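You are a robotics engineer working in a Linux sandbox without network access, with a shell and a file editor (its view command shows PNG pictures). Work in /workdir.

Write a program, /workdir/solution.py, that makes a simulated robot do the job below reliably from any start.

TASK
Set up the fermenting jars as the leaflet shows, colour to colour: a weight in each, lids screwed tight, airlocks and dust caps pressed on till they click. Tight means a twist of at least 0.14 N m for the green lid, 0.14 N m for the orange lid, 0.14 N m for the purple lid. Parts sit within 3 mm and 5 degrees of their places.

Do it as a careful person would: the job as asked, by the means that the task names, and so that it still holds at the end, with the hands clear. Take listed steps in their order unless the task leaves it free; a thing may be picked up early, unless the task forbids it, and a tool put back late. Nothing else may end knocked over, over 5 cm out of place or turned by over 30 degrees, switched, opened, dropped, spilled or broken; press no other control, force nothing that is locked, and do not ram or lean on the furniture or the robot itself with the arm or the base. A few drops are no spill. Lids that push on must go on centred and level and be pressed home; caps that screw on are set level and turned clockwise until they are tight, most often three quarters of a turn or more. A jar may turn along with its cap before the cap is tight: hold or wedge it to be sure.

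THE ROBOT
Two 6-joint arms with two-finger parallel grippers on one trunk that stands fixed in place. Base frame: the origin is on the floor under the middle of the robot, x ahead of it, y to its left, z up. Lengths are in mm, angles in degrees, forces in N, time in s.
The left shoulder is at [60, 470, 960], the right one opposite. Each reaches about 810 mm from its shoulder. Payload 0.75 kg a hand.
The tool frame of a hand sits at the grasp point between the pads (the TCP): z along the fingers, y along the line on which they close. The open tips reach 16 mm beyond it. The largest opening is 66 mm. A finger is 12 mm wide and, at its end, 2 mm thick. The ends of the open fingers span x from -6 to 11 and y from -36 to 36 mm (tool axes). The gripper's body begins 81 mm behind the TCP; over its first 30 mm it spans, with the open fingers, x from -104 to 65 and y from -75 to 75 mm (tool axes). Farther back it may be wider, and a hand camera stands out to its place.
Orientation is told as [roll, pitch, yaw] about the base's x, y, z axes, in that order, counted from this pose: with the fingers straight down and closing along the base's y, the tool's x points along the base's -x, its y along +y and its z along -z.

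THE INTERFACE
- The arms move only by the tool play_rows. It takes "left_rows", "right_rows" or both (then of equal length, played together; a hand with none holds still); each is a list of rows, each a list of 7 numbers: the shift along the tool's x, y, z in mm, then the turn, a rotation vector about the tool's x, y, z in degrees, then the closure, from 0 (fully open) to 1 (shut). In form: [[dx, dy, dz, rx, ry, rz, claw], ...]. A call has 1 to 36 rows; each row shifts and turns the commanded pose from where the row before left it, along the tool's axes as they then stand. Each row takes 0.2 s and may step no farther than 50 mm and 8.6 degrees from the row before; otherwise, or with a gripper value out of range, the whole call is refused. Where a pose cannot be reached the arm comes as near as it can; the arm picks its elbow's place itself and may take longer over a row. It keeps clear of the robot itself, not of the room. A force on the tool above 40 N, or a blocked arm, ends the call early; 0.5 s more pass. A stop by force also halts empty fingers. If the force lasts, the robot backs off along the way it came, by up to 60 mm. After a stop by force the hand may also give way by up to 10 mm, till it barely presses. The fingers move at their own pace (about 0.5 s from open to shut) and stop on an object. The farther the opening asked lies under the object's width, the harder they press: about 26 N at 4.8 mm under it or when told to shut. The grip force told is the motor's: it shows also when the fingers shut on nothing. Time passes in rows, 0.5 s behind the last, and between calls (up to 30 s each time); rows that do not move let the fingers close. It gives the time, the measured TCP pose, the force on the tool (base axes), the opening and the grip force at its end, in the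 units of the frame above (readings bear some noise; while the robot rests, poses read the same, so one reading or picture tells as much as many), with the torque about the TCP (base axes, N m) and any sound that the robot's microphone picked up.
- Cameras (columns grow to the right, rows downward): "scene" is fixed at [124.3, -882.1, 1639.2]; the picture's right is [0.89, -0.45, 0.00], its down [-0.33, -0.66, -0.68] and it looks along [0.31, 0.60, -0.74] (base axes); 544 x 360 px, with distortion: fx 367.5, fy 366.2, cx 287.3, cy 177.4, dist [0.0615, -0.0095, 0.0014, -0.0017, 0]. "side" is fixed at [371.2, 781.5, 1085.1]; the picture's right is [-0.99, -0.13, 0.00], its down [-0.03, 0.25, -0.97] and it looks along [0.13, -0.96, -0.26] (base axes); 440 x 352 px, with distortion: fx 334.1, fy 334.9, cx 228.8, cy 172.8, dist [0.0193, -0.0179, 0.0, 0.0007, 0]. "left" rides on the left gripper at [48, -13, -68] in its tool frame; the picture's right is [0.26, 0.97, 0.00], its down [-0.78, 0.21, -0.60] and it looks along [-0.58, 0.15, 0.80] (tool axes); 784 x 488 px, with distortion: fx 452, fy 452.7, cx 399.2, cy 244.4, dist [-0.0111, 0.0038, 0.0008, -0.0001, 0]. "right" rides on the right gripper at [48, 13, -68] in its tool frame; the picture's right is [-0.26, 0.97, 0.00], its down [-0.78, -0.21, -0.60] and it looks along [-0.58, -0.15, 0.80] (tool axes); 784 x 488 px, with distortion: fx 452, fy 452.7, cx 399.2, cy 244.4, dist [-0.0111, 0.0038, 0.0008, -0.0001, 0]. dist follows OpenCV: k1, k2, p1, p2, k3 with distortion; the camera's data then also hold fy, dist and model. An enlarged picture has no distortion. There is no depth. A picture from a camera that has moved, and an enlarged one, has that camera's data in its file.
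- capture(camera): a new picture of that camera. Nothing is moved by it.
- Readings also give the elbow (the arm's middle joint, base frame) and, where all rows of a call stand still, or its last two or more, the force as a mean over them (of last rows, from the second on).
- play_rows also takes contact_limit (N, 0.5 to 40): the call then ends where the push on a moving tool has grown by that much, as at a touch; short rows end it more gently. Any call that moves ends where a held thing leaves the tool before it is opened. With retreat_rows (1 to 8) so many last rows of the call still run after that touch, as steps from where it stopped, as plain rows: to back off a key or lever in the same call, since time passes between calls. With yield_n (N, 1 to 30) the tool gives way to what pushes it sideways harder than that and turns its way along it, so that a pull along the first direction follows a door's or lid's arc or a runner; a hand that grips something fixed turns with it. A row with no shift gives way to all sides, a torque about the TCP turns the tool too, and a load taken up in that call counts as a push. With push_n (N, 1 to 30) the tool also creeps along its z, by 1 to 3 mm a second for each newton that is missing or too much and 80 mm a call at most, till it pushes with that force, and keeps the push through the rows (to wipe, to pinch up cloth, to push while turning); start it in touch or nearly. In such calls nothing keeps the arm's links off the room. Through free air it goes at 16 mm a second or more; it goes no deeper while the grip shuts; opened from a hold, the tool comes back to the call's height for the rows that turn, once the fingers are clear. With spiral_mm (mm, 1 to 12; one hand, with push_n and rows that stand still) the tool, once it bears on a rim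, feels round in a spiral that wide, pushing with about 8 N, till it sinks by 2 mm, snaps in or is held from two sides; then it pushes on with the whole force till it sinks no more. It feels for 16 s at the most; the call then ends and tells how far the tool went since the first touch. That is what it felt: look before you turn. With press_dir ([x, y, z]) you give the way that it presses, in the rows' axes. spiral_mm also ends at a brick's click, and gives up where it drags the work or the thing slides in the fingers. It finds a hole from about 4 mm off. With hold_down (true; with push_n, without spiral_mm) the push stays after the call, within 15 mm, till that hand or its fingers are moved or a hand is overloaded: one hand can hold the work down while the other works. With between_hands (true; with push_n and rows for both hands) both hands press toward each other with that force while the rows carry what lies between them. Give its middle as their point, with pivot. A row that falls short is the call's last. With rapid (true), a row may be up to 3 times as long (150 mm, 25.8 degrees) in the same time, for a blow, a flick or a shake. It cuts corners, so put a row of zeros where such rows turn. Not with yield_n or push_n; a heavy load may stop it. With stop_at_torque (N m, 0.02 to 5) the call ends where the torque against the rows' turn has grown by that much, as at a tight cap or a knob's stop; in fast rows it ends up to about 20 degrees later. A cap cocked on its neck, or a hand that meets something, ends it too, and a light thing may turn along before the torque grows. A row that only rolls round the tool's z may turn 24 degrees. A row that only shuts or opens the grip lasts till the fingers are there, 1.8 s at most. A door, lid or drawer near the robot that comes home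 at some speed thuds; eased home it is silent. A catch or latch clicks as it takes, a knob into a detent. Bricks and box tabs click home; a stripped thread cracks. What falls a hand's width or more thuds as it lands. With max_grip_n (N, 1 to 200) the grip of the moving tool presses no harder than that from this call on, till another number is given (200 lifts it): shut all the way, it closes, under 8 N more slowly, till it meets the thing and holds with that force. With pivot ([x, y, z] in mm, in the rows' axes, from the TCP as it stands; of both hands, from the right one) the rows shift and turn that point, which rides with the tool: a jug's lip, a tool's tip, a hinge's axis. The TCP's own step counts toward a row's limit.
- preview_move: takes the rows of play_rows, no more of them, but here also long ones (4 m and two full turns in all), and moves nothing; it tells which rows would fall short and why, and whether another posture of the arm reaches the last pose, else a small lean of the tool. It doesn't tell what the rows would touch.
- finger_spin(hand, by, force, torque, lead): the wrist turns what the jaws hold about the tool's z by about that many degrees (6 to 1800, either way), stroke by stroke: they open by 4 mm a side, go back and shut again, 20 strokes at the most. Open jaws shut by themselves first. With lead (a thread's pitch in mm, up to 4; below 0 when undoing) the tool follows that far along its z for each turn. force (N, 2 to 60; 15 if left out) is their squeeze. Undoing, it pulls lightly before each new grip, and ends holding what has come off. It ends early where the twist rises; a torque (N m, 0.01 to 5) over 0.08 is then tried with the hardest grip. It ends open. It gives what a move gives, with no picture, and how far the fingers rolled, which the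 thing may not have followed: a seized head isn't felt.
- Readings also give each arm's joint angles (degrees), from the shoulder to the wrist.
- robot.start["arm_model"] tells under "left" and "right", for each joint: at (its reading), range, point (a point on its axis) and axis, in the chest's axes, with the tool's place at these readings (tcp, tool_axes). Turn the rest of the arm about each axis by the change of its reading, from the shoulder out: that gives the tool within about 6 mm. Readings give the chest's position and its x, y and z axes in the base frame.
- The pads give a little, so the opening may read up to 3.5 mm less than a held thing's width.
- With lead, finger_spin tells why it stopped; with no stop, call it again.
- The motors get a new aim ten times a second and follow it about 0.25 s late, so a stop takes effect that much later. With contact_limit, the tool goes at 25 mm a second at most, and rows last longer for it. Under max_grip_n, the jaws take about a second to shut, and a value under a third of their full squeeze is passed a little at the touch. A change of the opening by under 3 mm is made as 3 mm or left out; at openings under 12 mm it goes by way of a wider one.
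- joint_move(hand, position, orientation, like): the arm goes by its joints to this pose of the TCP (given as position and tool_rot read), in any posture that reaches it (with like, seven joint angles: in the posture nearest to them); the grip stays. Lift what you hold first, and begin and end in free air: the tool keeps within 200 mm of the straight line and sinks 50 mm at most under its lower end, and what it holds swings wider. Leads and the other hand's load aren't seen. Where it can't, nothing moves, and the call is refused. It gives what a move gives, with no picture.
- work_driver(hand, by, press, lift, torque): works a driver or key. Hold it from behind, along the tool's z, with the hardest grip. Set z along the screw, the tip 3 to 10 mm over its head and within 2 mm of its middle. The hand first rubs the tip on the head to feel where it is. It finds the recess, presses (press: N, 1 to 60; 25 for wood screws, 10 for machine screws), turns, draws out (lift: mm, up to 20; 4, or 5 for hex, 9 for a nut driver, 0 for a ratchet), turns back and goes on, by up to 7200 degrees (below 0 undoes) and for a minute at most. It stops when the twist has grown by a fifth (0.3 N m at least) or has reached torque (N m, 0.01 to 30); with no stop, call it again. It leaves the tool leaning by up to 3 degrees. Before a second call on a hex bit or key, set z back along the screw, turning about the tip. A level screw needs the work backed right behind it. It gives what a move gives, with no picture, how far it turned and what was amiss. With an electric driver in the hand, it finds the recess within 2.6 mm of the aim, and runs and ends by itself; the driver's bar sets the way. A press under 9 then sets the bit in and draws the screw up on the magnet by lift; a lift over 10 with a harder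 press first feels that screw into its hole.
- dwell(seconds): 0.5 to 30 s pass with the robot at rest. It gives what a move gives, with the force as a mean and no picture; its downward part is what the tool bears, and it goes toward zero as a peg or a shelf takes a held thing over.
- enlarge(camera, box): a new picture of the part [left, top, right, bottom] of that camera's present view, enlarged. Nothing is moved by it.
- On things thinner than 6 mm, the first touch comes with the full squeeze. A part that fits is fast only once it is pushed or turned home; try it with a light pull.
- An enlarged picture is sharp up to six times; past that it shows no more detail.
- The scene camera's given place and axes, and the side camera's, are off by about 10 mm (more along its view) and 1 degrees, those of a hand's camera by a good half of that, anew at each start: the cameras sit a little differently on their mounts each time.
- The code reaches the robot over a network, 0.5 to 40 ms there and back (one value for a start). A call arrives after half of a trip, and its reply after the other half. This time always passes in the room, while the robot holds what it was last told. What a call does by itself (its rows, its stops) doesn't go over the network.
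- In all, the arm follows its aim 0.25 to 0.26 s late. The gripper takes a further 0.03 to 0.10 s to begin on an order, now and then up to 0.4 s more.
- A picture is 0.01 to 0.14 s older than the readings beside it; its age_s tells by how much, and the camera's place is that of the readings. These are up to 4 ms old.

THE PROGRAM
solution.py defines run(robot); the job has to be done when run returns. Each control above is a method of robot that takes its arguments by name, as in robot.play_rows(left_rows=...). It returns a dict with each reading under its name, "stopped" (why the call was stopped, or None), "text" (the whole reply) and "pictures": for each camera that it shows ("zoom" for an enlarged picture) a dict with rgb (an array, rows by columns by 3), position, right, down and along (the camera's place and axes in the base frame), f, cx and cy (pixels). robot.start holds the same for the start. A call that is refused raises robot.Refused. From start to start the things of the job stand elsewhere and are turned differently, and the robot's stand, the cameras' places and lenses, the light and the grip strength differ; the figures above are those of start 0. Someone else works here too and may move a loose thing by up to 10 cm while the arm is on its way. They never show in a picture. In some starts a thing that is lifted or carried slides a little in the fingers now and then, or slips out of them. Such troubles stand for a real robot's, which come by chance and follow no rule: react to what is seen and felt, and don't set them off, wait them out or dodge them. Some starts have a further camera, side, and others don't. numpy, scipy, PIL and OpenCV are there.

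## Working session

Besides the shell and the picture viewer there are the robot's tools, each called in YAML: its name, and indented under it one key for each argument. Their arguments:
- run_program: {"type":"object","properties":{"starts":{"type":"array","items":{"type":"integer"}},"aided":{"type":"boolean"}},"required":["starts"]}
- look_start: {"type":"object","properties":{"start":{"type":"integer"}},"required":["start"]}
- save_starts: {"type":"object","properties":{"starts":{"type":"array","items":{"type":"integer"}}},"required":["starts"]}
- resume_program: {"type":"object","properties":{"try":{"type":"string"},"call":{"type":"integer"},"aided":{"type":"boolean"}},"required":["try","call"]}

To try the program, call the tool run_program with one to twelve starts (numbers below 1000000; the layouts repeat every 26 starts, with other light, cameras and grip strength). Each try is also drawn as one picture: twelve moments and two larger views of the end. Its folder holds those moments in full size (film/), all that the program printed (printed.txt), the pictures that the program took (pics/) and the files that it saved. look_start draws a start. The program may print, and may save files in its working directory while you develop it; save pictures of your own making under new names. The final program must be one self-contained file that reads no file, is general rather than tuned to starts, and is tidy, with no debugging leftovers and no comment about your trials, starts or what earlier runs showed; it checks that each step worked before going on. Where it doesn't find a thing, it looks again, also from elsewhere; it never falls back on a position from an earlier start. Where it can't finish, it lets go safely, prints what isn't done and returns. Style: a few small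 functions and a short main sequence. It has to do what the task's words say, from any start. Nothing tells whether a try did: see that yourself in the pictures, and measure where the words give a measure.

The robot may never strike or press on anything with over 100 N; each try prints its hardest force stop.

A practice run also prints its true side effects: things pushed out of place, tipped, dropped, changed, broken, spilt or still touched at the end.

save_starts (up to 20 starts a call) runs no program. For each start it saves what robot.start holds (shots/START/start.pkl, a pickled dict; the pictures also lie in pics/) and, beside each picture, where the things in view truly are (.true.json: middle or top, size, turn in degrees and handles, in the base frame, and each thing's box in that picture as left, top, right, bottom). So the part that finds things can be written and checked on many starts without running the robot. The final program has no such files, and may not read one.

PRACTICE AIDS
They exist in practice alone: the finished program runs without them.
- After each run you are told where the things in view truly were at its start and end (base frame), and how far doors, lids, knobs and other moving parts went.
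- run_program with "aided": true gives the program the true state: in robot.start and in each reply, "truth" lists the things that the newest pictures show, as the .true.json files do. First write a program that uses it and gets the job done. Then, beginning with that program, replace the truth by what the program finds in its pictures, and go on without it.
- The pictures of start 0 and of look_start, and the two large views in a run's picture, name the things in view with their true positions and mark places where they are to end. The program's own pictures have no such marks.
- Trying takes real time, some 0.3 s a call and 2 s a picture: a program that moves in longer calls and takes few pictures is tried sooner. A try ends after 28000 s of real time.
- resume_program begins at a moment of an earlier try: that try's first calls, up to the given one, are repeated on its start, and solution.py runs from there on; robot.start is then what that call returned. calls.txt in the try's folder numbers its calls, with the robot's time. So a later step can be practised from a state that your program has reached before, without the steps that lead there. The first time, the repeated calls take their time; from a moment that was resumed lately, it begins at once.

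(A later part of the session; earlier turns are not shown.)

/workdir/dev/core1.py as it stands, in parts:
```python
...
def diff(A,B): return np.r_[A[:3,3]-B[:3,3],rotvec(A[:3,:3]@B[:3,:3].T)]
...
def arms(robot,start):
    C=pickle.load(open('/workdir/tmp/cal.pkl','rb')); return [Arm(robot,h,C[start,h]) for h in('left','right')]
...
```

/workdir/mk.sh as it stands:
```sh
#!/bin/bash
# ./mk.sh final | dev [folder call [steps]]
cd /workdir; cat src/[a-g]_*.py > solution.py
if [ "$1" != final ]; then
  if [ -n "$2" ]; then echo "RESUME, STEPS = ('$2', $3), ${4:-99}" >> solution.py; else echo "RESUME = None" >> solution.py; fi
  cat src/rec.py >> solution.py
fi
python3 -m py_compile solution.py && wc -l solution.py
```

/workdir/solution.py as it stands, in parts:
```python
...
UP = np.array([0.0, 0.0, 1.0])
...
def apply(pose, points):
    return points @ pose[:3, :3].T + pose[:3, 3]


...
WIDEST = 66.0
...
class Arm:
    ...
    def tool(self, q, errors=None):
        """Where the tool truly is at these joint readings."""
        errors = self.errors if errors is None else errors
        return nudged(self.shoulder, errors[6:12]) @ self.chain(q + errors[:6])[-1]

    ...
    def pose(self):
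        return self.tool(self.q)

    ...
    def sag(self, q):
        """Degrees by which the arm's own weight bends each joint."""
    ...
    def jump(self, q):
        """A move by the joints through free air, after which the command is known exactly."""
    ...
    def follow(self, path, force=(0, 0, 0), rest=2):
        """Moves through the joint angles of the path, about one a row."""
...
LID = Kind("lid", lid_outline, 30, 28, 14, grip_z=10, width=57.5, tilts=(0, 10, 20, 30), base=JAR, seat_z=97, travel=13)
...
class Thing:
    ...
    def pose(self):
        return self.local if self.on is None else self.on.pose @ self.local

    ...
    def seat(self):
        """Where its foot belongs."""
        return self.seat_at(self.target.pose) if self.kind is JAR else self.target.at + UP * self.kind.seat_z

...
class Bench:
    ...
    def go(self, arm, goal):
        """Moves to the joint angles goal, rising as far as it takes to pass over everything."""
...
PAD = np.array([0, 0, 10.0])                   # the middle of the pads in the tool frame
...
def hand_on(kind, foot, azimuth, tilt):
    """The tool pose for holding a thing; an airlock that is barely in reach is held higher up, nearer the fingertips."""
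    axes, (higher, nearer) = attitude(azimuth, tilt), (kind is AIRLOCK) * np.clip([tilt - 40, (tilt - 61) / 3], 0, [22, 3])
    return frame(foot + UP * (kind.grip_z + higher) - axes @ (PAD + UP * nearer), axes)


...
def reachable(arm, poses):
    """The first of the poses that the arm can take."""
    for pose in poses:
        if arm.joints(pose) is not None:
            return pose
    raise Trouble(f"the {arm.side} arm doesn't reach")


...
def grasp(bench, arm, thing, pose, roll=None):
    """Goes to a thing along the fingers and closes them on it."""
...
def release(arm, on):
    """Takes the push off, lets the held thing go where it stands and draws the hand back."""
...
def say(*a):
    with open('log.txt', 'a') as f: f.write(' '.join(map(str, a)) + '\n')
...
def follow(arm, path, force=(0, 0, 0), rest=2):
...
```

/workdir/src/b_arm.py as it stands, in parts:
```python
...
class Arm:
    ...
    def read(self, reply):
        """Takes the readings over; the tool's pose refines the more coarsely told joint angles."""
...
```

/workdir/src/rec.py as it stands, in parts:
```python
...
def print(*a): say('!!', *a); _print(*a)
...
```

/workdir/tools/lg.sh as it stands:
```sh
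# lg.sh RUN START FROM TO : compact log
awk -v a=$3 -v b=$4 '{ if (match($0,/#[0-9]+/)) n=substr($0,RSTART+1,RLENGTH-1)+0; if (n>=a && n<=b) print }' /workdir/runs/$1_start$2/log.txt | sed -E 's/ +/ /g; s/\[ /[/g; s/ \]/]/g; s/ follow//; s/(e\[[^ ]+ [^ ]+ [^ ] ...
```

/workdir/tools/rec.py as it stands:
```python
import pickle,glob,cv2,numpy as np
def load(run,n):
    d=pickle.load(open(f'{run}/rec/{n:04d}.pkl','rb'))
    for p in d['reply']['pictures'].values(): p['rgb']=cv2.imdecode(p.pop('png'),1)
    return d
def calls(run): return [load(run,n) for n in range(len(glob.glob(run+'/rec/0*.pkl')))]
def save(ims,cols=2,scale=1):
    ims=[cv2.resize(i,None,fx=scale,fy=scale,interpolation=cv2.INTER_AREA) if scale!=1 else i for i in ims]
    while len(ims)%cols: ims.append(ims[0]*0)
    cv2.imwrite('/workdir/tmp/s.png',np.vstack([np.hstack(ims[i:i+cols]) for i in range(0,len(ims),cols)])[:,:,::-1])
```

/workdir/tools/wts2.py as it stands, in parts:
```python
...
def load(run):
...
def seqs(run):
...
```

```bash
cd /workdir; cat > tools/wts3.py <<'E'
import sys; sys.path.insert(0,'tools')
from wts2 import *
for run,key in [('027_start130','carrot jar'),('025_start101','beetroot jar'),('028_start147','cabbage jar')]:
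    v=seqs('/workdir/runs/'+run)[key]
    print(run,key)
    last=None
    for n,d,j,w,jy,wy in v:
        s=(tuple(j[:2]),tuple(w[:2]),jy)
        if s!=last: print(' ',n,d,j,w,jy,wy)
        last=s
E
python3 tools/wts3.py | cut -c1-110 | head -120
```

```text
027_start130 carrot jar
  261 [-2. -1.] [356. -76. 801.] [354. -77. 841.] -170.0 -93.0
  262 [-2. -2.] [356. -76. 801.] [354. -78. 841.] -170.0 -93.0
  263 [ 0. -2.] [355. -76. 801.] [355. -78. 841.] -170.0 -93.0
  264 [ 0. -1.] [355. -76. 801.] [355. -77. 841.] -170.0 -93.0
  308 [-1. -1.] [356. -76. 801.] [355. -77. 841.] -170.0 -93.0
  317 [ 0. -1.] [355. -76. 801.] [355. -77. 841.] -170.0 -93.0
  319 [-1. -1.] [356. -76. 801.] [355. -77. 841.] -170.0 -93.0
  343 [ 0. -1.] [355. -76. 801.] [355. -77. 841.] -170.0 -93.0
  366 [-1. -2.] [355. -77. 801.] [354. -79. 841.] -170.0 -93.0
  368 [-1. -3.] [355. -77. 801.] [354. -80. 841.] -170.0 -93.0
  378 [-2. -2.] [355. -77. 801.] [353. -79. 841.] -170.0 -93.0
  379 [-1. -2.] [355. -77. 801.] [354. -79. 841.] -171.0 -93.0
  380 [-1. -3.] [355. -76. 801.] [354. -79. 841.] -171.0 -93.0
  381 [-1. -2.] [355. -76. 801.] [354. -78. 841.] -171.0 -93.0
  384 [-1. -3.] [355. -76. 801.] [354. -79. 841.] -171.0 -94.0
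  386 [-1. -3.] [355. -76. 801.] [354. -79. 841.] -172.0 -94.0
  388 [-2. -2.] [355. -77. 801.] [353. -79. 841.] -172.0 -94.0
  396 [-1. -2.] [355. -77. 801.] [354. -79. 841.] -172.0 -94.0
  397 [-2. -3.] [355. -76. 801.] [353. -79. 841.] -172.0 -94.0
  399 [-1. -3.] [355. -76. 801.] [354. -79. 841.] -172.0 -95.0
  400 [-1. -2.] [355. -76. 801.] [354. -78. 841.] -172.0 -95.0
  402 [-1. -2.] [355. -76. 801.] [354. -78. 841.] -173.0 -95.0
  403 [-2. -1.] [357. -77. 801.] [355. -78. 841.] 174.0 -108.0
  404 [-2. -1.] [356. -75. 801.] [354. -76. 841.] 144.0 -138.0
  405 [-3. -1.] [357. -75. 801.] [354. -76. 841.] 144.0 -138.0
  406 [-2. -1.] [356. -75. 801.] [354. -76. 841.] 144.0 -138.0
  504 [-3. -1.] [357. -75. 801.] [354. -76. 841.] 144.0 -138.0
  506 [-2. -1.] [356. -75. 801.] [354. -76. 841.] 144.0 -138.0
  508 [-3. -1.] [357. -75. 801.] [354. -76. 841.] 144.0 -138.0
  573 [-2.  0.] [356. -75. 801.] [354. -75. 841.] 144.0 -138.0
  574 [-2. -1.] [356. -75. 801.] [354. -76. 841.] 144.0 -138.0
  576 [-3. -1.] [357. -75. 801.] [354. -76. 841.] 144.0 -138.0
025_start101 beetroot jar
  250 [-1. -1.] [ 368. -168.  801.] [ 367. -169.  841.] -160.0 155.0
  284 [-1. -1.] [ 368. -168.  801.] [ 367. -169.  841.] -161.0 155.0
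  305 [-1.  0.] [ 368. -168.  801.] [ 367. -168.  841.] -161.0 155.0
  339 [-1. -1.] [ 368. -167.  801.] [ 367. -168.  841.] -161.0 155.0
  379 [-1. -1.] [ 368. -168.  801.] [ 367. -169.  841.] -161.0 155.0
  380 [ 0. -1.] [ 368. -167.  801.] [ 368. -168.  841.] -160.0 155.0
  381 [-1. -1.] [ 369. -167.  801.] [ 368. -168.  841.] -160.0 155.0
  382 [-2. -1.] [ 368. -168.  801.] [ 366. -169.  841.] -160.0 155.0
  390 [-2. -1.] [ 368. -168.  801.] [ 366. -169.  841.] -161.0 155.0
  394 [-2.  0.] [ 368. -168.  801.] [ 366. -168.  841.] -161.0 155.0
  396 [-1. -1.] [ 368. -167.  801.] [ 367. -168.  841.] -161.0 154.0
  398 [-2.  0.] [ 368. -168.  801.] [ 366. -168.  841.] -161.0 154.0
  399 [-2.  0.] [ 368. -168.  801.] [ 366. -168.  841.] -162.0 154.0
  401 [-1.  0.] [ 368. -168.  801.] [ 367. -168.  841.] -162.0 154.0
  408 [-2. -1.] [ 368. -167.  801.] [ 366. -168.  841.] -162.0 154.0
  409 [-2.  0.] [ 368. -168.  801.] [ 366. -168.  841.] -162.0 154.0
  410 [-1. -1.] [ 368. -167.  801.] [ 367. -168.  841.] -162.0 154.0
  411 [-1.  0.] [ 368. -168.  801.] [ 367. -168.  841.] -162.0 154.0
  412 [-2.  0.] [ 368. -168.  801.] [ 366. -168.  841.] -162.0 154.0
  414 [-2. -1.] [ 368. -168.  801.] [ 366. -169.  841.] -162.0 154.0
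  415 [-2.  0.] [ 368. -168.  801.] [ 366. -168.  841.] -164.0 152.0
  416 [-2.  0.] [ 368. -168.  801.] [ 366. -168.  841.] 168.0 124.0
  486 [-2.  0.] [ 368. -168.  801.] [ 366. -168.  841.] 167.0 123.0
  507 [-2.  1.] [ 368. -168.  801.] [ 366. -167.  841.] 167.0 123.0
  508 [-2.  1.] [ 367. -168.  801.] [ 365. -167.  841.] 167.0 123.0
  509 [-2.  0.] [ 368. -168.  801.] [ 366. -168.  841.] 167.0 123.0
  562 [-2.  0.] [ 368. -169.  801.] [ 366. -169.  841.] 168.0 123.0
  563 [-2.  1.] [ 368. -188.  801.] [ 366. -187.  841.] 168.0 124.0
  564 [-2.  1.] [ 368. -198.  801.] [ 366. -197.  841.] 168.0 124.0
  565 [-2.  0.] [ 368. -209.  801.] [ 366. -209.  841.] 167.0 123.0
  566 [-2.  0.] [ 368. -220.  801.] [ 366. -220.  841.] 167.0 123.0
  567 [-2.  0.] [ 368. -231.  801.] [ 366. -231.  841.] 167.0 123.0
  568 [-2.  1.] [ 368. -232.  801.] [ 366. -231.  841.] 167.0 123.0
  580 [-2.  1.] [ 375. -232.  801.] [ 373. -231.  841.] 168.0 124.0
  581 [-2.  0.] [ 387. -231.  801.] [ 385. -231.  841.] 168.0 124.0
  582 [-2.  0.] [ 400. -231.  801.] [ 398. -231.  841.] 168.0 124.0
  583 [-2.  1.] [ 412. -231.  801.] [ 410. -230.  841.] 168.0 124.0
  584 [-2.  0.] [ 423. -230.  801.] [ 421. -230.  841.] 168.0 124.0
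  585 [-3.  0.] [ 433. -230.  801.] [ 430. -230.  841.] 168.0 124.0
  586 [-3.  1.] [ 446. -230.  801.] [ 443. -229.  841.] 168.0 124.0
  587 [-3.  1.] [ 457. -230.  801.] [ 454. -229.  841.] 169.0 124.0
  596 [-2.  1.] [ 457. -230.  801.] [ 455. -229.  841.] 169.0 124.0
  597 [-3.  0.] [ 463. -229.  801.] [ 460. -229.  841.] 170.0 125.0
  598 [-2.  1.] [ 477. -229.  801.] [ 475. -228.  841.] 169.0 125.0
  599 [-2.  1.] [ 488. -228.  801.] [ 486. -227.  841.] 169.0 125.0
  600 [-3.  0.] [ 500. -227.  801.] [ 497. -227.  841.] 169.0 125.0
  601 [-2.  1.] [ 511. -227.  801.] [ 509. -226.  841.] 169.0 125.0
  602 [-3.  1.] [ 523. -227.  801.] [ 520. -226.  841.] 169.0 125.0
  603 [-2.  0.] [ 532. -226.  801.] [ 530. -226.  841.] 169.0 125.0
  604 [-2.  1.] [ 544. -226.  801.] [ 542. -225.  841.] 170.0 125.0
  614 [-2.  0.] [ 548. -225.  801.] [ 546. -225.  841.] 170.0 126.0
  615 [-2.  0.] [ 566. -224.  801.] [ 564. -224.  841.] 170.0 126.0
  616 [-3.  0.] [ 575. -223.  801.] [ 572. -223.  841.] 170.0 126.0
  617 [-2.  0.] [ 587. -222.  801.] [ 585. -222.  841.] 170.0 126.0
  618 [-3.  1.] [ 599. -222.  801.] [ 596. -221.  841.] 170.0 126.0
  619 [-2.  1.] [ 609. -221.  801.] [ 607. -220.  841.] 171.0 126.0
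  620 [-3.  0.] [ 620. -220.  801.] [ 617. -220.  841.] 170.0 126.0
  621 [-3.  1.] [ 631. -220.  801.] [ 628. -219.  841.] 171.0 126.0
028_start147 cabbage jar
  231 [-1.  0.] [370.  19. 801.] [369.  19. 841.] -99.0 -71.0
  232 [-1. -1.] [370.  19. 801.] [369.  18. 842.] -99.0 -71.0
  297 [-2.  0.] [371.  19. 801.] [369.  19. 841.] -99.0 -71.0
  299 [-2.  0.] [370.  19. 801.] [368.  19. 841.] -99.0 -71.0
  309 [-2. -1.] [370.  19. 801.] [368.  18. 841.] -100.0 -72.0
  310 [-2.  0.] [370.  19. 801.] [368.  19. 841.] -100.0 -72.0
  312 [-2. -1.] [370.  19. 801.] [368.  18. 841.] -100.0 -72.0
  315 [-2.  0.] [370.  19. 801.] [368.  19. 841.] -100.0 -72.0
  316 [-2. -1.] [370.  19. 801.] [368.  18. 841.] -101.0 -73.0
  317 [-2.  0.] [370.  19. 801.] [368.  19. 841.] -101.0 -73.0
  329 [-2. -1.] [370.  19. 801.] [368.  18. 841.] -101.0 -73.0
  331 [-2. -1.] [370.  19. 801.] [368.  18. 841.] -102.0 -73.0
  332 [-2.  0.] [370.  18. 801.] [368.  18. 841.] -103.0 -75.0
  333 [-2.  1.] [370.  18. 801.] [368.  19. 841.] -126.0 -98.0
  440 [-2.  0.] [370.  19. 801.] [368.  19. 841.] -126.0 -98.0
  464 [-3.  0.] [371.  19. 801.] [368.  19. 841.] -126.0 -98.0
  567 [-2.  1.] [363.  20. 801.] [361.  21. 841.] -125.0 -97.0
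  568 [-2.  1.] [362.  20. 801.] [360.  21. 841.] -125.0 -97.0
  570 [-2.  1.] [361.  20. 801.] [359.  21. 841.] -125.0 -97.0
  599 [-2.  1.] [361.  20. 801.] [359.  21. 841.] -126.0 -97.0
  608 [-2.  1.] [361.  19. 801.] [359.  20. 841.] -125.0 -97.0
  609 [-2.  0.] [360.   4. 801.] [358.   4. 841.] -125.0 -97.0
  610 [-2.  1.] [361.  -9. 801.] [359.  -8. 841.] -125.0 -97.0
  611 [-2.  1.] [361. -22. 801.] [359. -21. 841.] -125.0 -97.0
  612 [-2.  0.] [361. -31. 801.] [359. -31. 841.] -125.0 -97.0
  613 [-2.  1.] [362. -44. 801.] [360. -43. 841.] -125.0 -97.0
  614 [-2.  1.] [362. -55. 801.] [360. -54. 841.] -125.0 -97.0
```

```bash
cd /workdir; cat > tools/wts4.py <<'E'
import sys,re; sys.path.insert(0,'tools')
from wts2 import *
np.set_printoptions(precision=2,suppress=True,linewidth=200)
rows=[]
for run in sorted(glob.glob(f'/workdir/runs/{sys.argv[1]}_*')):
    log=open(run+'/log.txt').read()
    steps=[(m.group(1),int(m.group(2))) for m in re.finditer(r'== fit_one (\w+).*? call (\d+)',log)]
    lids=[n for k,n in steps if k=='lid']; air=[n for k,n in steps if k=='airlock']
    if len(lids)!=3 or not air: continue
    for k,v in seqs(run).items():
        if len(v)<150: continue
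        n=np.array([x[0] for x in v]); d=np.array([x[1] for x in v]); yaw=np.unwrap(np.array([x[4] for x in v]),period=360)
        # in jar frame
        z=(d[:,0]+1j*d[:,1])*np.exp(-1j*np.radians(yaw-yaw[0]))
        w=n[0]
        a=(n>w+8)&(n<lids[0]+12)
        if a.sum()<3: continue
        b=n>air[0]
        za,zb=z[a][-25:].mean(),z[b].mean()
        rows.append((abs(zb),abs(za),abs(zb-za),za.real,za.imag,(zb-za).real,(zb-za).imag,yaw[-1]-yaw[0],run[-12:],k))
rows.sort(reverse=True)
A=np.array([r[:8] for r in rows]); print(len(A)); print(np.percentile(A,[5,25,50,75,95,99],axis=0)); print(A.mean(0))
for r in rows[:15]: print(np.array(r[:8]),*r[8:])
for c in ('cabb','carr','beet'):
    m=[r[9].startswith(c) for r in rows]; print(c,A[m].mean(0),A[m].std(0))
E
python3 tools/wts4.py '02[5-8]'; grep -h "SEE weight for" runs/028_start1*/log.txt | awk '/ 82[78]/' | head -50 | cut -c1-150
```

```text
129
[[   0.13    0.      0.21   -1.     -1.     -1.19   -0.96 -163.  ]
 [   0.61    1.      0.42   -1.     -1.     -0.43   -0.3   -63.  ]
 [   1.01    1.      0.77    0.      0.     -0.02    0.09  -46.  ]
 [   1.31    1.41    1.04    0.      0.      0.31    0.56  -32.  ]
 [   2.02    2.      1.7     1.      1.      0.77    1.14  -21.4 ]
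 [   2.46    2.24    2.43    1.8     2.      1.4     1.72  -10.  ]]
[  1.02   1.1    0.81  -0.12  -0.21  -0.09   0.11 -59.26]
[  2.91   1.     2.03   0.    -1.    -1.18  -1.66 -46.  ] 027_start130 carrot jar
[  2.51   1.41   1.42  -1.    -1.    -1.4    0.27 -25.  ] 028_start147 cabbage jar
[  2.33   2.24   0.2    0.93   2.03  -0.13   0.15 -56.  ] /025_start78 beetroot jar
[  2.24   2.24   3.16  -2.    -1.     3.    -1.   -90.  ] 027_start130 cabbage jar
[  2.13   1.41   0.93  -1.    -1.    -0.93   0.1  -29.  ] 025_start101 beetroot jar
[  2.07   1.     1.69   0.    -1.    -1.67  -0.21 -61.  ] 027_start132 cabbage jar
[  2.03   2.     0.56  -2.     0.     0.05  -0.56 -49.  ] 027_start149 carrot jar
[  2.01   2.     0.42   2.     0.    -0.03   0.41 -35.  ] 027_start132 beetroot jar
[  1.99   1.37   0.77   0.94   1.     0.77   0.02 -30.  ] 027_start130 beetroot jar
[  1.93   1.41   2.51   1.02  -0.98  -2.49  -0.26 -27.  ] 025_start101 cabbage jar
[   1.89    1.      0.95    0.     -1.     -0.43   -0.84 -165.  ] 026_start109 cabbage jar
[  1.89   1.41   0.86  -1.    -1.    -0.78   0.37 -48.  ] 026_start106 cabbage jar
[  1.76   1.     0.92   0.     1.    -0.69   0.62 -35.  ] 026_start113 beetroot jar
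[ 1.76  1.41  0.72 -1.   -1.    0.34 -0.63 -3.  ] 028_start146 carrot jar
[  1.71   2.24   0.54   2.     1.    -0.51  -0.17 -51.  ] 028_start148 beetroot jar
cabb [  1.02   1.12   0.99  -0.22  -0.41  -0.01   0.15 -66.3 ] [ 0.58  0.48  0.66  0.73  0.87  0.93  0.72 38.7 ]
carr [  1.03   1.04   0.79  -0.38  -0.4   -0.1    0.12 -57.4 ] [ 0.55  0.6   0.44  0.78  0.73  0.55  0.7  66.5 ]
beet [  1.03   1.13   0.65   0.23   0.17  -0.15   0.06 -54.09] [ 0.57  0.58  0.37  0.86  0.89  0.51  0.51 43.85]
 #254 SEE weight for the orange jar q1.00 at[368.2 -77.2 828.9] d[-0.  -0.2  0.9] ERR[ 0.7 -0.   0.9] tilt0 
 #283 SEE weight for the purple jar q1.00 at[ 369.5 -171.8  828.9] d[ 0.2 -0.2  0.9] ERR[0.1 0.4 0.9] tilt0 
 #390 SEE weight for the green jar q1.00 at[387.8  19.  828.9] d[-0.6 -0.5  0.9] ERR[0.  0.  0.9] tilt0 
 #412 SEE weight for the orange jar q1.00 at[373.1 -75.1 828.9] d[-0.4 -0.5  0.9] ERR[-0.7 -0.1  0.9] tilt0 
 #243 SEE weight for the green jar q1.00 at[367.7  15.  828.8] d[-0.8 -0.4  0.8] ERR[0.6 0.1 0.8] tilt0 
 #250 SEE weight for the green jar q0.94 at[370.4  17.6 828.8] d[-0.1  0.2  0.8] ERR[0.4 0.7 0.8] tilt0 
 #269 SEE weight for the orange jar q1.00 at[366.7 -79.5 828.9] d[ 0.2 -0.5  0.9] ERR[0.8 0.6 0.9] tilt0 
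 #363 SEE weight for the purple jar q1.00 at[ 367.  -168.3  828.9] d[-0.4 -0.5  0.9] ERR[ 0.2 -0.3  0.9] tilt0 
 #251 SEE weight for the green jar q1.00 at[368.2  18.2 828.6] d[ 0.1 -0.   0.6] ERR[-0.6  0.4  0.6] tilt0 
 #260 SEE weight for the green jar q0.89 at[369.4  18.6 828.7] d[ 0.5 -0.4  0.7] ERR[-0.4 -0.2  0.7] tilt0 
 #268 SEE weight for the green jar q1.00 at[368.4  19.1 828.6] d[1.9 2.4 0.6] ERR[-0.4  0.3  0.6] tilt0 
 #297 SEE weight for the green jar q1.00 at[367.3  15.  828.4] d[ 0.  -1.   0.4] ERR[-0.5 -0.1  0.4] tilt0 
 #306 SEE weight for the green jar q1.00 at[370.6  19.1 827.9] d[ 0.4  0.1 -0.1] ERR[-0.2 -0.1 -0.1] tilt0 
 #313 SEE weight for the green jar q1.00 at[369.9  17.8 827.8] d[-0.2 -0.4 -0.2] ERR[ 0.1 -0.3 -0.2] tilt0 
 #333 SEE weight for the orange jar q1.00 at[367.6 -77.7 828.2] d[-0.5 -0.5  0.2] ERR[-0.2  0.1  0.2] tilt0 
 #353 SEE weight for the purple jar q1.00 at[ 370.5 -173.7  828.3] d[0.6 0.4 0.3] ERR[-0.2  0.2  0.3] tilt0 
 #220 SEE weight for the green jar q1.00 at[364.5  14.6 828.8] d[-0.1 -0.8  0.8] ERR[-0.8 -0.1  0.8] tilt0 
 #206 SEE weight for the green jar q1.00 at[367.3  18.  828.8] d[-0.1  0.1  0.8] ERR[0.5 0.4 0.8] tilt0 
 #198 SEE weight for the green jar q1.00 at[368.   16.7 828.7] d[-0.2 -0.1  0.7] ERR[0.3 0.2 0.7] tilt0 
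 #205 SEE weight for the green jar q1.00 at[369.2  19.2 828.8] d[ 0.  -0.2  0.8] ERR[ 0.4 -0.3  0.8] tilt0 
 #258 SEE weight for the green jar q0.94 at[367.   18.7 828.7] d[-0.3 -0.5  0.7] ERR[ 0.5 -0.1  0.7] tilt0 
 #277 SEE weight for the orange jar q1.00 at[367.7 -79.9 828.9] d[-0.2 -0.2  0.9] ERR[0.6 0.2 0.9] tilt0 
```

```bash
cd /workdir; cat tools/tw.py; cat > tools/tw2.py <<'E'
import sys,re; sys.path.insert(0,'tools')
from wts2 import *
np.set_printoptions(precision=2,suppress=True,linewidth=200)
rows=[]
for run in sorted(glob.glob(f'/workdir/runs/{sys.argv[1]}_*')):
    log=open(run+'/log.txt').read()
    T={n:{t[0]:t for t in tt} for n,_,tt in load(run)}
    for blk in re.split(r'\n== ',log):
        if not blk.startswith('fit_one lid'): continue
        m=re.findall(r'SEE (\w+) lid',blk)
        if not m: continue
        col=m[-1]; jar={'green':'cabbage','orange':'carrot','purple':'beetroot'}[col]+' jar'
        st=[(int(a),float(b)) for a,b in re.findall(r'#(\d+) .*?f\[ *-?0\.? +-?0\.? +-1[28]\.?\] F-?\d+ Mz(-?[\d.]+)',blk)]
        if len(st)<5: continue
        ns=[s[0] for s in st]
        try:
            jy=np.unwrap([T[n][jar][2] for n in ns],period=360); ly=np.unwrap([T[n][col+' lid'][2] for n in ns],period=360); lz=T[ns[-1]][col+' lid'][1][2]
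        except KeyError: continue
        rows.append((-(jy[-1]-jy[-4]),run[-12:],col,[s[1] for s in st[-5:]],np.diff(jy)[-4:],np.diff(ly)[-4:],lz,(ly-jy)[-1]-(ly-jy)[0]))
rows.sort(key=lambda r:r[0]); print(len(rows))
for r in rows[:25]: print(*r)
print(np.percentile([r[0] for r in rows],[0,5,25,50,75,100]))
E
python3 tools/tw2.py '02[4-8]'
```

```text
# last twist readings of every lid, and end offsets of all parts
import sys,re,glob,numpy as np,pickle
R=[];Run=[];W=[]
for f in sorted(glob.glob(f'runs/{sys.argv[1]}_*/log.txt')):
    for part in open(f).read().split('== ')[1:]:
        if part.startswith('fit_one lid'):
            m=[(float(a),float(b)) for a,b in re.findall(r"f\[ *-?0\. +-?0\. +(-\d+)\.\] F-?\d+ Mz(-?[\d.]+)",part) if float(a)<-10]
            if len(m)>4: R.append([x[1] for x in m[-3:]]+[len(m)]); Run+= [x[1] for x in m[:8]]
R=np.array(R); print(len(R),'lids; last three readings pct 0/5/50/95/100:'); print(np.percentile(R,[0,5,50,95,100],axis=0).round(2)); print('running',np.percentile(Run,[0,1,50,99,100]).round(2))
print('max of the last two',np.percentile(R[:,1:3].max(1),[0,1,5,50]).round(2))
162
18.0 027_start133 orange [0.19, 0.17, 0.15, 0.29, 0.28] [  0.   0.   0. -18.] [-30. -30. -30. -29.] 857.0 -517.0
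18.0 028_start155 purple [0.13, 0.1, 0.11, 0.29, 0.39] [  0.   0.  -1. -17.] [-30. -30. -29. -23.] 857.0 -511.0
20.0 /024_start69 green [0.11, 0.2, 0.14, 0.28, 0.32] [  0.   0.  -1. -19.] [-30. -30. -29. -30.] 857.0 -514.0
21.0 025_start103 green [0.08, 0.08, 0.08, 0.28, 0.34] [  0.   0.  -1. -20.] [-31. -29. -29. -30.] 857.0 -512.0
21.0 /025_start81 orange [0.15, 0.21, 0.18, 0.32, 0.34] [  0.   0.  -4. -17.] [-30. -30. -29. -26.] 857.0 -512.0
21.0 028_start146 orange [0.1, 0.16, 0.1, 0.28, 0.31] [  0.  -1.   0. -20.] [-30. -30. -30. -29.] 857.0 -512.0
22.0 025_start101 green [0.12, 0.13, 0.09, 0.31, 0.36] [ -1.   0.  -1. -21.] [-30. -30. -30. -30.] 857.0 -511.0
22.0 /025_start88 green [0.13, 0.13, 0.1, 0.32, 0.36] [  0.   0.  -2. -20.] [-30. -30. -30. -30.] 857.0 -514.0
22.0 026_start116 green [0.15, 0.17, 0.15, 0.28, 0.29] [  0.   0.  -1. -21.] [-30. -30. -30. -29.] 857.0 -510.0
22.0 027_start139 orange [0.17, 0.14, 0.17, 0.32, 0.35] [  0.   0.   0. -22.] [-30. -30. -29. -30.] 857.0 -511.0
22.0 028_start152 orange [0.11, 0.1, 0.15, 0.3, 0.36] [  0.   0.  -3. -19.] [-30. -30. -29. -27.] 857.0 -511.0
24.0 /024_start69 purple [0.26, 0.18, 0.24, 0.31, 0.41] [  0.   0.  -1. -23.] [-30. -30. -30. -30.] 857.0 -511.0
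24.0 /024_start74 orange [0.14, 0.13, 0.14, 0.32, 0.3] [  0.   0.   0. -24.] [-29. -30. -29. -29.] 857.0 -510.0
24.0 /025_start82 purple [0.18, 0.21, 0.19, 0.35, 0.4] [  0.   0.   0. -24.] [-30. -30. -29. -30.] 857.0 -511.0
24.0 /025_start85 green [0.12, 0.1, 0.14, 0.33, 0.33] [  0.   0.  -1. -23.] [-30. -30. -30. -30.] 857.0 -511.0
24.0 026_start114 purple [0.16, 0.18, 0.19, 0.28, 0.39] [  0.   0.  -5. -19.] [-30. -30. -30. -30.] 857.0 -512.0
24.0 028_start155 green [0.12, 0.16, 0.15, 0.37, 0.3] [  0.   0.  -1. -23.] [-30. -30. -29. -28.] 857.0 -510.0
25.0 025_start103 purple [0.1, 0.06, 0.19, 0.36, 0.3] [  0.   0.  -2. -23.] [-31. -29. -30. -27.] 857.0 -508.0
25.0 026_start104 green [0.14, 0.09, 0.11, 0.37, 0.41] [  0.  -1.  -1. -23.] [-30. -30. -30. -29.] 857.0 -510.0
25.0 028_start147 green [0.17, 0.17, 0.14, 0.3, 0.34] [  0.  -1.  -1. -23.] [-29. -30. -30. -30.] 857.0 -511.0
25.0 028_start147 purple [0.15, 0.24, 0.2, 0.38, 0.48] [  0.   0.   0. -25.] [-30. -30. -30. -29.] 857.0 -511.0
26.0 /024_start63 orange [0.09, 0.06, 0.09, 0.31, 0.37] [  0.  -1.  -3. -22.] [-29. -30. -29. -30.] 857.0 -510.0
26.0 /024_start71 purple [0.07, 0.08, 0.07, 0.3, 0.4] [  0.  -1.  -1. -24.] [-30. -30. -30. -30.] 857.0 -511.0
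26.0 /025_start82 green [0.14, 0.18, 0.18, 0.34, 0.37] [  0.   0.  -1. -25.] [-30. -30. -30. -30.] 857.0 -512.0
26.0 /025_start82 orange [0.23, 0.17, 0.21, 0.33, 0.46] [  0.   0.  -1. -25.] [-30. -31. -29. -30.] 857.0 -510.0
[18.  22.  28.  34.5 58.  90. ]
```

```bash
cd /workdir; grep -n "^==" runs/028_start152/log.txt | head -14; bash tools/lg.sh 028 152 270 335 150 | head -70; sed -n 300,304p runs/028_start152/calls.txt | cut -c1-200; cat tools/mkh.sh
```

```text
2:== survey  call 0 t0 real0
30:== bring_holder  call 52 t78 real213
86:== fit_one jar call 118 t214 real413
106:== fit_one jar call 142 t259 real492
124:== fit_one jar call 163 t294 real558
143:== fit_one weight call 185 t325 real617
161:== fit_one weight call 206 t365 real684
179:== fit_one weight call 226 t395 real738
204:== fit_one lid call 254 t447 real824
253:== fit_one lid call 310 t564 real1026
301:== fit_one lid call 365 t677 real1205
363:== fit_one airlock call 437 t826 real1481
387:== fit_one airlock call 465 t883 real1573
407:== fit_one airlock call 487 t922 real1639
 #270 481s r p[367.9 16.6 869.2] e[-0.2 -0.2 0.1] n1 F-2 Mz0.0 g59.0 
 #271 484s r grip p[368.6 16 869.1] F0 Mz0.03 g66.0 
 #272 485s r p[369.1 16.5 909.2] e[0.7 0.2 0.1] n5 F-1 Mz-0.01 g66.0 
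 #274 495s r p[367.7 16.5 911.9] e[-0.6 -0.7 1.9] n29 F-2 Mz-0.13 g66.0 
 #276 498s r p[368.2 16.8 869.7] e[-0.1 -0.4 -0.3] n8 F2 Mz0.06 g66.0 
 #277 499s r grip p[367.5 16 869.5] F2 Mz0.01 g57.4 
 #278 501s r p[367.7 15.8 869.2] e[-0.6 -1.3 0.] n1 f[0 0 -12.] F14 Mz0.16 g57.4 
 #279 503s r p[368.5 16.2 869.] e[0.2 -1 0.1] n1 f[0 0 -12.] F11 Mz0.14 g57.4 
 #280 504s r p[368.6 16.3 868.7] e[0.3 -0.9 0.] n1 f[0 0 -12.] F10 Mz0.17 g57.4 
 #281 506s r p[368.5 16.7 868.] e[0.2 -0.4 -0.4] n1 f[0 0 -12.] F14 Mz0.12 g57.4 
 #282 508s r p[368.5 16.5 867.6] e[0.2 -0.6 -0.1] n1 f[0 0 -12.] F7 Mz0.11 g57.4 
 #283 510s r p[368.4 16.7 867.4] e[0.1 -0.5 0.1] n1 f[0 0 -12.] F10 Mz0.15 g57.4 
 #284 511s r p[368.5 16.8 867.] e[0.2 -0.3 -0.1] n1 f[0 0 -12.] F14 Mz0.16 g57.4 
 #285 513s r p[368.6 16.7 866.7] e[0.3 -0.4 0.] n1 f[0 0 -12.] F10 Mz0.14 g57.4 
 #286 515s r p[368.5 16.5 866.3] e[0.2 -0.6 -0.1] n1 f[0 0 -12.] F8 Mz0.13 g57.4 
 #287 516s r p[368.4 16.8 865.9] e[0.1 -0.4 -0.1] n1 f[0 0 -12.] F10 Mz0.13 g57.4 
 #288 518s r p[368.4 16.9 865.5] e[0.1 -0.3 -0.1] n1 f[0 0 -12.] F9 Mz0.17 g57.4 
 #289 519s r p[368.4 17 865.6] e[0 0.1 0.1] n1 F2 Mz-0.04 g57.4 
 #290 521s r grip p[368.5 17.2 865.8] F1 Mz-0.03 g66.0 
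 #291 522s r p[369.1 17.5 905.9] e[0.6 0.3 0.1] n5 F-2 Mz-0.04 g66.0 
 #294 540s r p[368.9 17.1 905.7] e[0.6 -0.1 -0.3] n60 F0 Mz-0.12 g66.0 
 #296 543s r p[368 16.4 866.3] e[-0.3 -0.8 0.3] n7 F2 Mz-0.05 g66.0 
 #297 544s r grip p[368 16.5 866.2] F4 Mz0.0 g57.6 
 #298 546s r p[368.1 16.8 865.7] e[-0.2 -0.3 -0.2] n1 f[0 0 -18.] F21 Mz0.14 g57.6 
 #299 548s r p[368 16.8 865.4] e[-0.3 -0.4 0.] n1 f[0 0 -18.] F18 Mz0.16 g57.6 
 #300 550s r p[368.3 17.4 865.3] e[0 0.3 0.2] n1 f[0 0 -18.] F20 Mz0.12 g57.6 
 #301 551s r p[368.2 17.3 865.] e[-0.1 0.1 0.] n1 f[0 0 -18.] F14 Mz0.14 g57.6 
 #302 553s r p[368.8 17.6 864.4] e[0.5 0.5 -0.3] n1 f[0 0 -18.] F20 Mz0.12 g57.6 
 #303 555s r p[368.5 16.9 864.1] e[0.2 -0.3 -0.1] n1 f[0 0 -18.] F15 Mz0.1 g57.6 
 #304 556s r p[368.9 17 863.6] e[0.6 -0.2 -0.1] n1 f[0 0 -18.] F21 Mz0.24 g57.9 
 #305 558s r p[368.9 15.6 863.4] e[0.6 -1.6 0.1] n1 f[0 0 -18.] F19 Mz0.34 g57.9 
 #306 560s r p[368.9 16.3 863.3] e[0.6 -0.9 0.2] n1 f[0 0 -18.] F19 Mz0.37 g57.9 
 #307 561s r p[368.8 16.3 863.8] e[-0.1 0 0.5] n1 F-2 Mz-0.01 g57.9 
 #308 562s r grip p[369.6 16.5 864.4] F0 Mz0.01 g66.0 
 #309 564s r p[370.3 17.6 904.4] e[0.8 1 -0.] n5 F-1 Mz-0.03 g66.0 
 #310 SEE green lid q1.00 at[369.7 15.5 843.2] d[2.8 -2.6 0.2] ERR[0.9 -0.2 0.2] 
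== fit_one lid call 310 t564 real1026
 #311 572s r p[369.9 -78 904.4] e[1.1 0.2 1.] n20 F2 Mz-0.1 g66.0 
 #313 SEE orange jar q0.90 at[368.7 -78.3 747.] d[0 0 0.5] ERR[0.7 0.1 1.] 
 #314 577s r p[573.4 -373.3 801.6] e[-0.1 -0.5 1.6] n17 F2 Mz-0.03 g66.0 
 #316 SEE orange lid q1.00 at[574 -373 740.4] d[0.5 -0.1 0.4] ERR[0.2 -0.2 0.4] 
 #317 581s r p[572.1 -373.3 759.1] e[-1.8 -0.3 -1.3] n8 F3 Mz-0.07 g66.0 
 #318 582s r grip p[573.3 -373.2 758.6] F6 Mz-0.01 g58.7 
 #319 585s r p[574.2 -372.9 800.] e[0.2 0.1 -0.4] n8 F-5 Mz0.04 g58.7 
 #320 590s r p[368.4 -78.1 893.7] e[-0.3 0.2 -1.3] n22 F3 Mz0.05 g58.7 
 #322 HELD orange lid q0.98 d[0.9 0.9 -0.3 0.1 0 0.] ERR[0.3 0.5 0.1] | target ERR[0.7 0.1 1.]
 #323 592s r p[366.4 -79.9 878.4] e[-1.1 -0.3 -1.1] n2 F2 Mz0.09 g58.7 
 #324 594s r p[367.3 -79.7 867.7] e[-0.2 -0.1 1.2] n4 F6 Mz-0.05 g58.7 
 #325 595s r p[367.7 -79.3 867.8] e[0.4 0.4 5.2] n2 f[0 0 -1.] F13 Mz-0.03 g58.7 
 #326 596s r p[367.6 -79.3 867.9] e[-0.1 0 0.1] n1 F-1 Mz0.05 g58.7 
 #327 598s r grip p[367.6 -79.3 867.9] F-1 Mz-0.01 g66.0 
 #328 600s r p[367.2 -79.4 908.5] e[-0.4 -0.1 0.6] n5 F-5 Mz0.01 g66.0 
 #330 609s r p[368.3 -78.2 909.] e[-0.4 0 -1.] n29 F-2 Mz-0.07 g66.0 
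 #332 612s r p[368.7 -77.8 870.5] e[0 0.4 0.5] n7 F3 Mz0.1 g66.0 
 #333 613s r grip p[369 -78.1 870.4] F5 Mz0.13 g58.3 
 #334 615s r p[368.9 -78.5 870.2] e[0.2 -0.3 0.2] n1 f[0 0 -12.] F12 Mz0.14 g58.3 
 #335 616s r p[368.8 -79 869.8] e[0.1 -0.8 -0.1] n1 f[0 0 -12.] F11 Mz0.12 g58.3 
300 549.5 s play_rows
301 551.2 s play_rows
302 553.0 s play_rows
303 554.7 s play_rows
304 556.4 s play_rows
# mkh.sh 'TESTS dict': dev build with the drop hooks
cd /workdir; ./mk.sh dev >/dev/null; python3 - "$1" <<'P'
import sys
s=open('/workdir/src/hooks.py').read().replace("eval(open('/workdir/tmp/tests.txt').read()) if 0 else __TESTS__",sys.argv[1]); open('/workdir/solution.py','a').write(s)
P
python3 -m py_compile solution.py && wc -l solution.py
```

```bash
cd /workdir; ./mk.sh dev 028_start152 310 1; cat >> solution.py <<'E'

def fit_one(bench, kind):
    arm = bench.arms[1]; rb = arm.robot
    lid = next(p for p in bench.parts if p.kind is LID and p.done)
    def yaws():
        T = {t['name']: t['yaw'] for t in rb.last.get('truth') or []}
        return T.get('cabbage jar'), T.get('green lid')
    def joints(rise, roll):
        return np.r_[arm.joints(reachable(arm, [hand_on(LID, np.r_[lid.seat[:2], LID.home_z + rise], 0, 0)]))[:5], roll]
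    def note(tag):
        r = rb.last
        say('X', tag, 'Mz', r['right_moment'][2], 'F', r['right_contact_force'], 'lag', round(arm.command[5] - arm.q[5], 2), 'z', round(arm.pose[2, 3], 1), 'yaws', yaws(), 'gap', arm.gap, r['stopped'])
    def now(): return max(apply(arm.pose, PAD)[2] - LID.grip_z - LID.home_z - 0.1, -4)
    arm.opening = WIDEST
    bench.go(arm, joints(45, -165))
    for d in (8, 8, 8, 8, 8, -8, -8, -8, -8, -8):
        q = arm.q.copy(); q[5] += d; arm.follow([q]); note(f'free {d}')
    q = joints(1, -165); grasp(bench, arm, lid, arm.tool(q), q)
    for push in (0, 6, 12, 18, 22, 26):
        for n in range(5):
            q = joints(now(), q[5] + 8); arm.follow([q], force=-push * UP); note(f'push {push}')
    release(arm, lid.target)
    q = joints(1, -165); grasp(bench, arm, lid, arm.tool(q), q)
    for T in (0.06, 0.10, 0.13, 0.16, 0.19, 0.22, 0.25, 0.30, 0.10, 0.13, 0.16, 0.19, 0.22):
        arm.jump(arm.q)
        q = joints(now(), arm.q[5]); arm.follow([q], force=-18 * UP); note('before')
        r = rb.play_rows(right_rows=[[0, 0, 0, 0, 0, 1.0, 1]] * 14, stop_at_torque=T); arm.read(r); note(f'stop {T}')
        say('TEXT', [l for l in r['text'].split('\n') if not l.startswith(('left_', 'right_', 'time', 'chest'))])
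        arm.command = arm.q + arm.sag(arm.q)
    arm.jump(arm.q)
    release(arm, lid.target)
E
python3 -m py_compile solution.py
```

```text
1695 solution.py
```

resume_program:
  try: "028_start152"
  call: 310
  aided: true

```text
start 152: the program ran to its end; ended at 713 s after 101 calls; force stops 0; side effects: none; picture: runs/029_start152/film.png
truly, at the start (base frame, mm): jar holder middle [632.0, -162.0, 755.0], turned -105.0 degrees; cabbage jar middle [537.0, 162.0, 795.0], turned -93.0 degrees; pickle weight middle [448.0, -67.0, 753.0], turned -60.0 degrees; carrot jar middle [658.0, 145.0, 795.0], turned -106.0 degrees; pickle weight middle [479.0, -138.0, 753.0], turned -105.0 degrees; beetroot jar middle [555.0, 62.0, 795.0], turned -86.0 degrees; pickle weight middle [460.0, -276.0, 753.0], turned -90.0 degrees; green lid middle [458.0, -498.0, 754.0], turned -90.0 degrees; green airlock middle [781.0, -433.0, 782.0], turned -93.0 degrees; green dust cap middle [519.0, 246.0, 749.0], turned -65.0 degrees; orange lid middle [571.0, -376.0, 754.0], turned -85.0 degrees; orange airlock middle [777.0, -498.0, 782.0], turned -93.0 degrees; orange dust cap middle [357.0, -23.0, 749.0], turned -97.0 degrees; purple lid middle [470.0, -367.0, 754.0], turned -54.0 degrees; purple airlock middle [785.0, -369.0, 782.0], turned -93.0 degrees; purple dust cap middle [417.0, 98.0, 749.0], turned -111.0 degrees
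truly, at the end (base frame, mm): jar holder middle [367.0, -81.0, 755.0], turned -91.0 degrees; cabbage jar middle [369.0, 13.0, 801.0], turned -57.0 degrees; pickle weight middle [366.0, -174.0, 841.0], turned 178.0 degrees; carrot jar middle [366.0, -81.0, 801.0], turned -119.0 degrees; pickle weight middle [367.0, -81.0, 841.0], turned -91.0 degrees; beetroot jar middle [365.0, -175.0, 801.0], turned -151.0 degrees; pickle weight middle [368.0, 13.0, 841.0], turned 1.0 degrees; green lid middle [369.0, 13.0, 857.0], turned -164.0 degrees; green airlock middle [781.0, -433.0, 782.0], turned -93.0 degrees; green dust cap middle [519.0, 246.0, 749.0], turned -65.0 degrees; orange lid middle [571.0, -376.0, 754.0], turned -85.0 degrees; orange airlock middle [777.0, -498.0, 782.0], turned -93.0 degrees; orange dust cap middle [480.0, 5.0, 749.0], turned -56.0 degrees; purple lid middle [470.0, -367.0, 754.0], turned -54.0 degrees; purple airlock middle [785.0, -369.0, 782.0], turned -93.0 degrees; purple dust cap middle [418.0, 106.0, 749.0], turned -111.0 degrees
```

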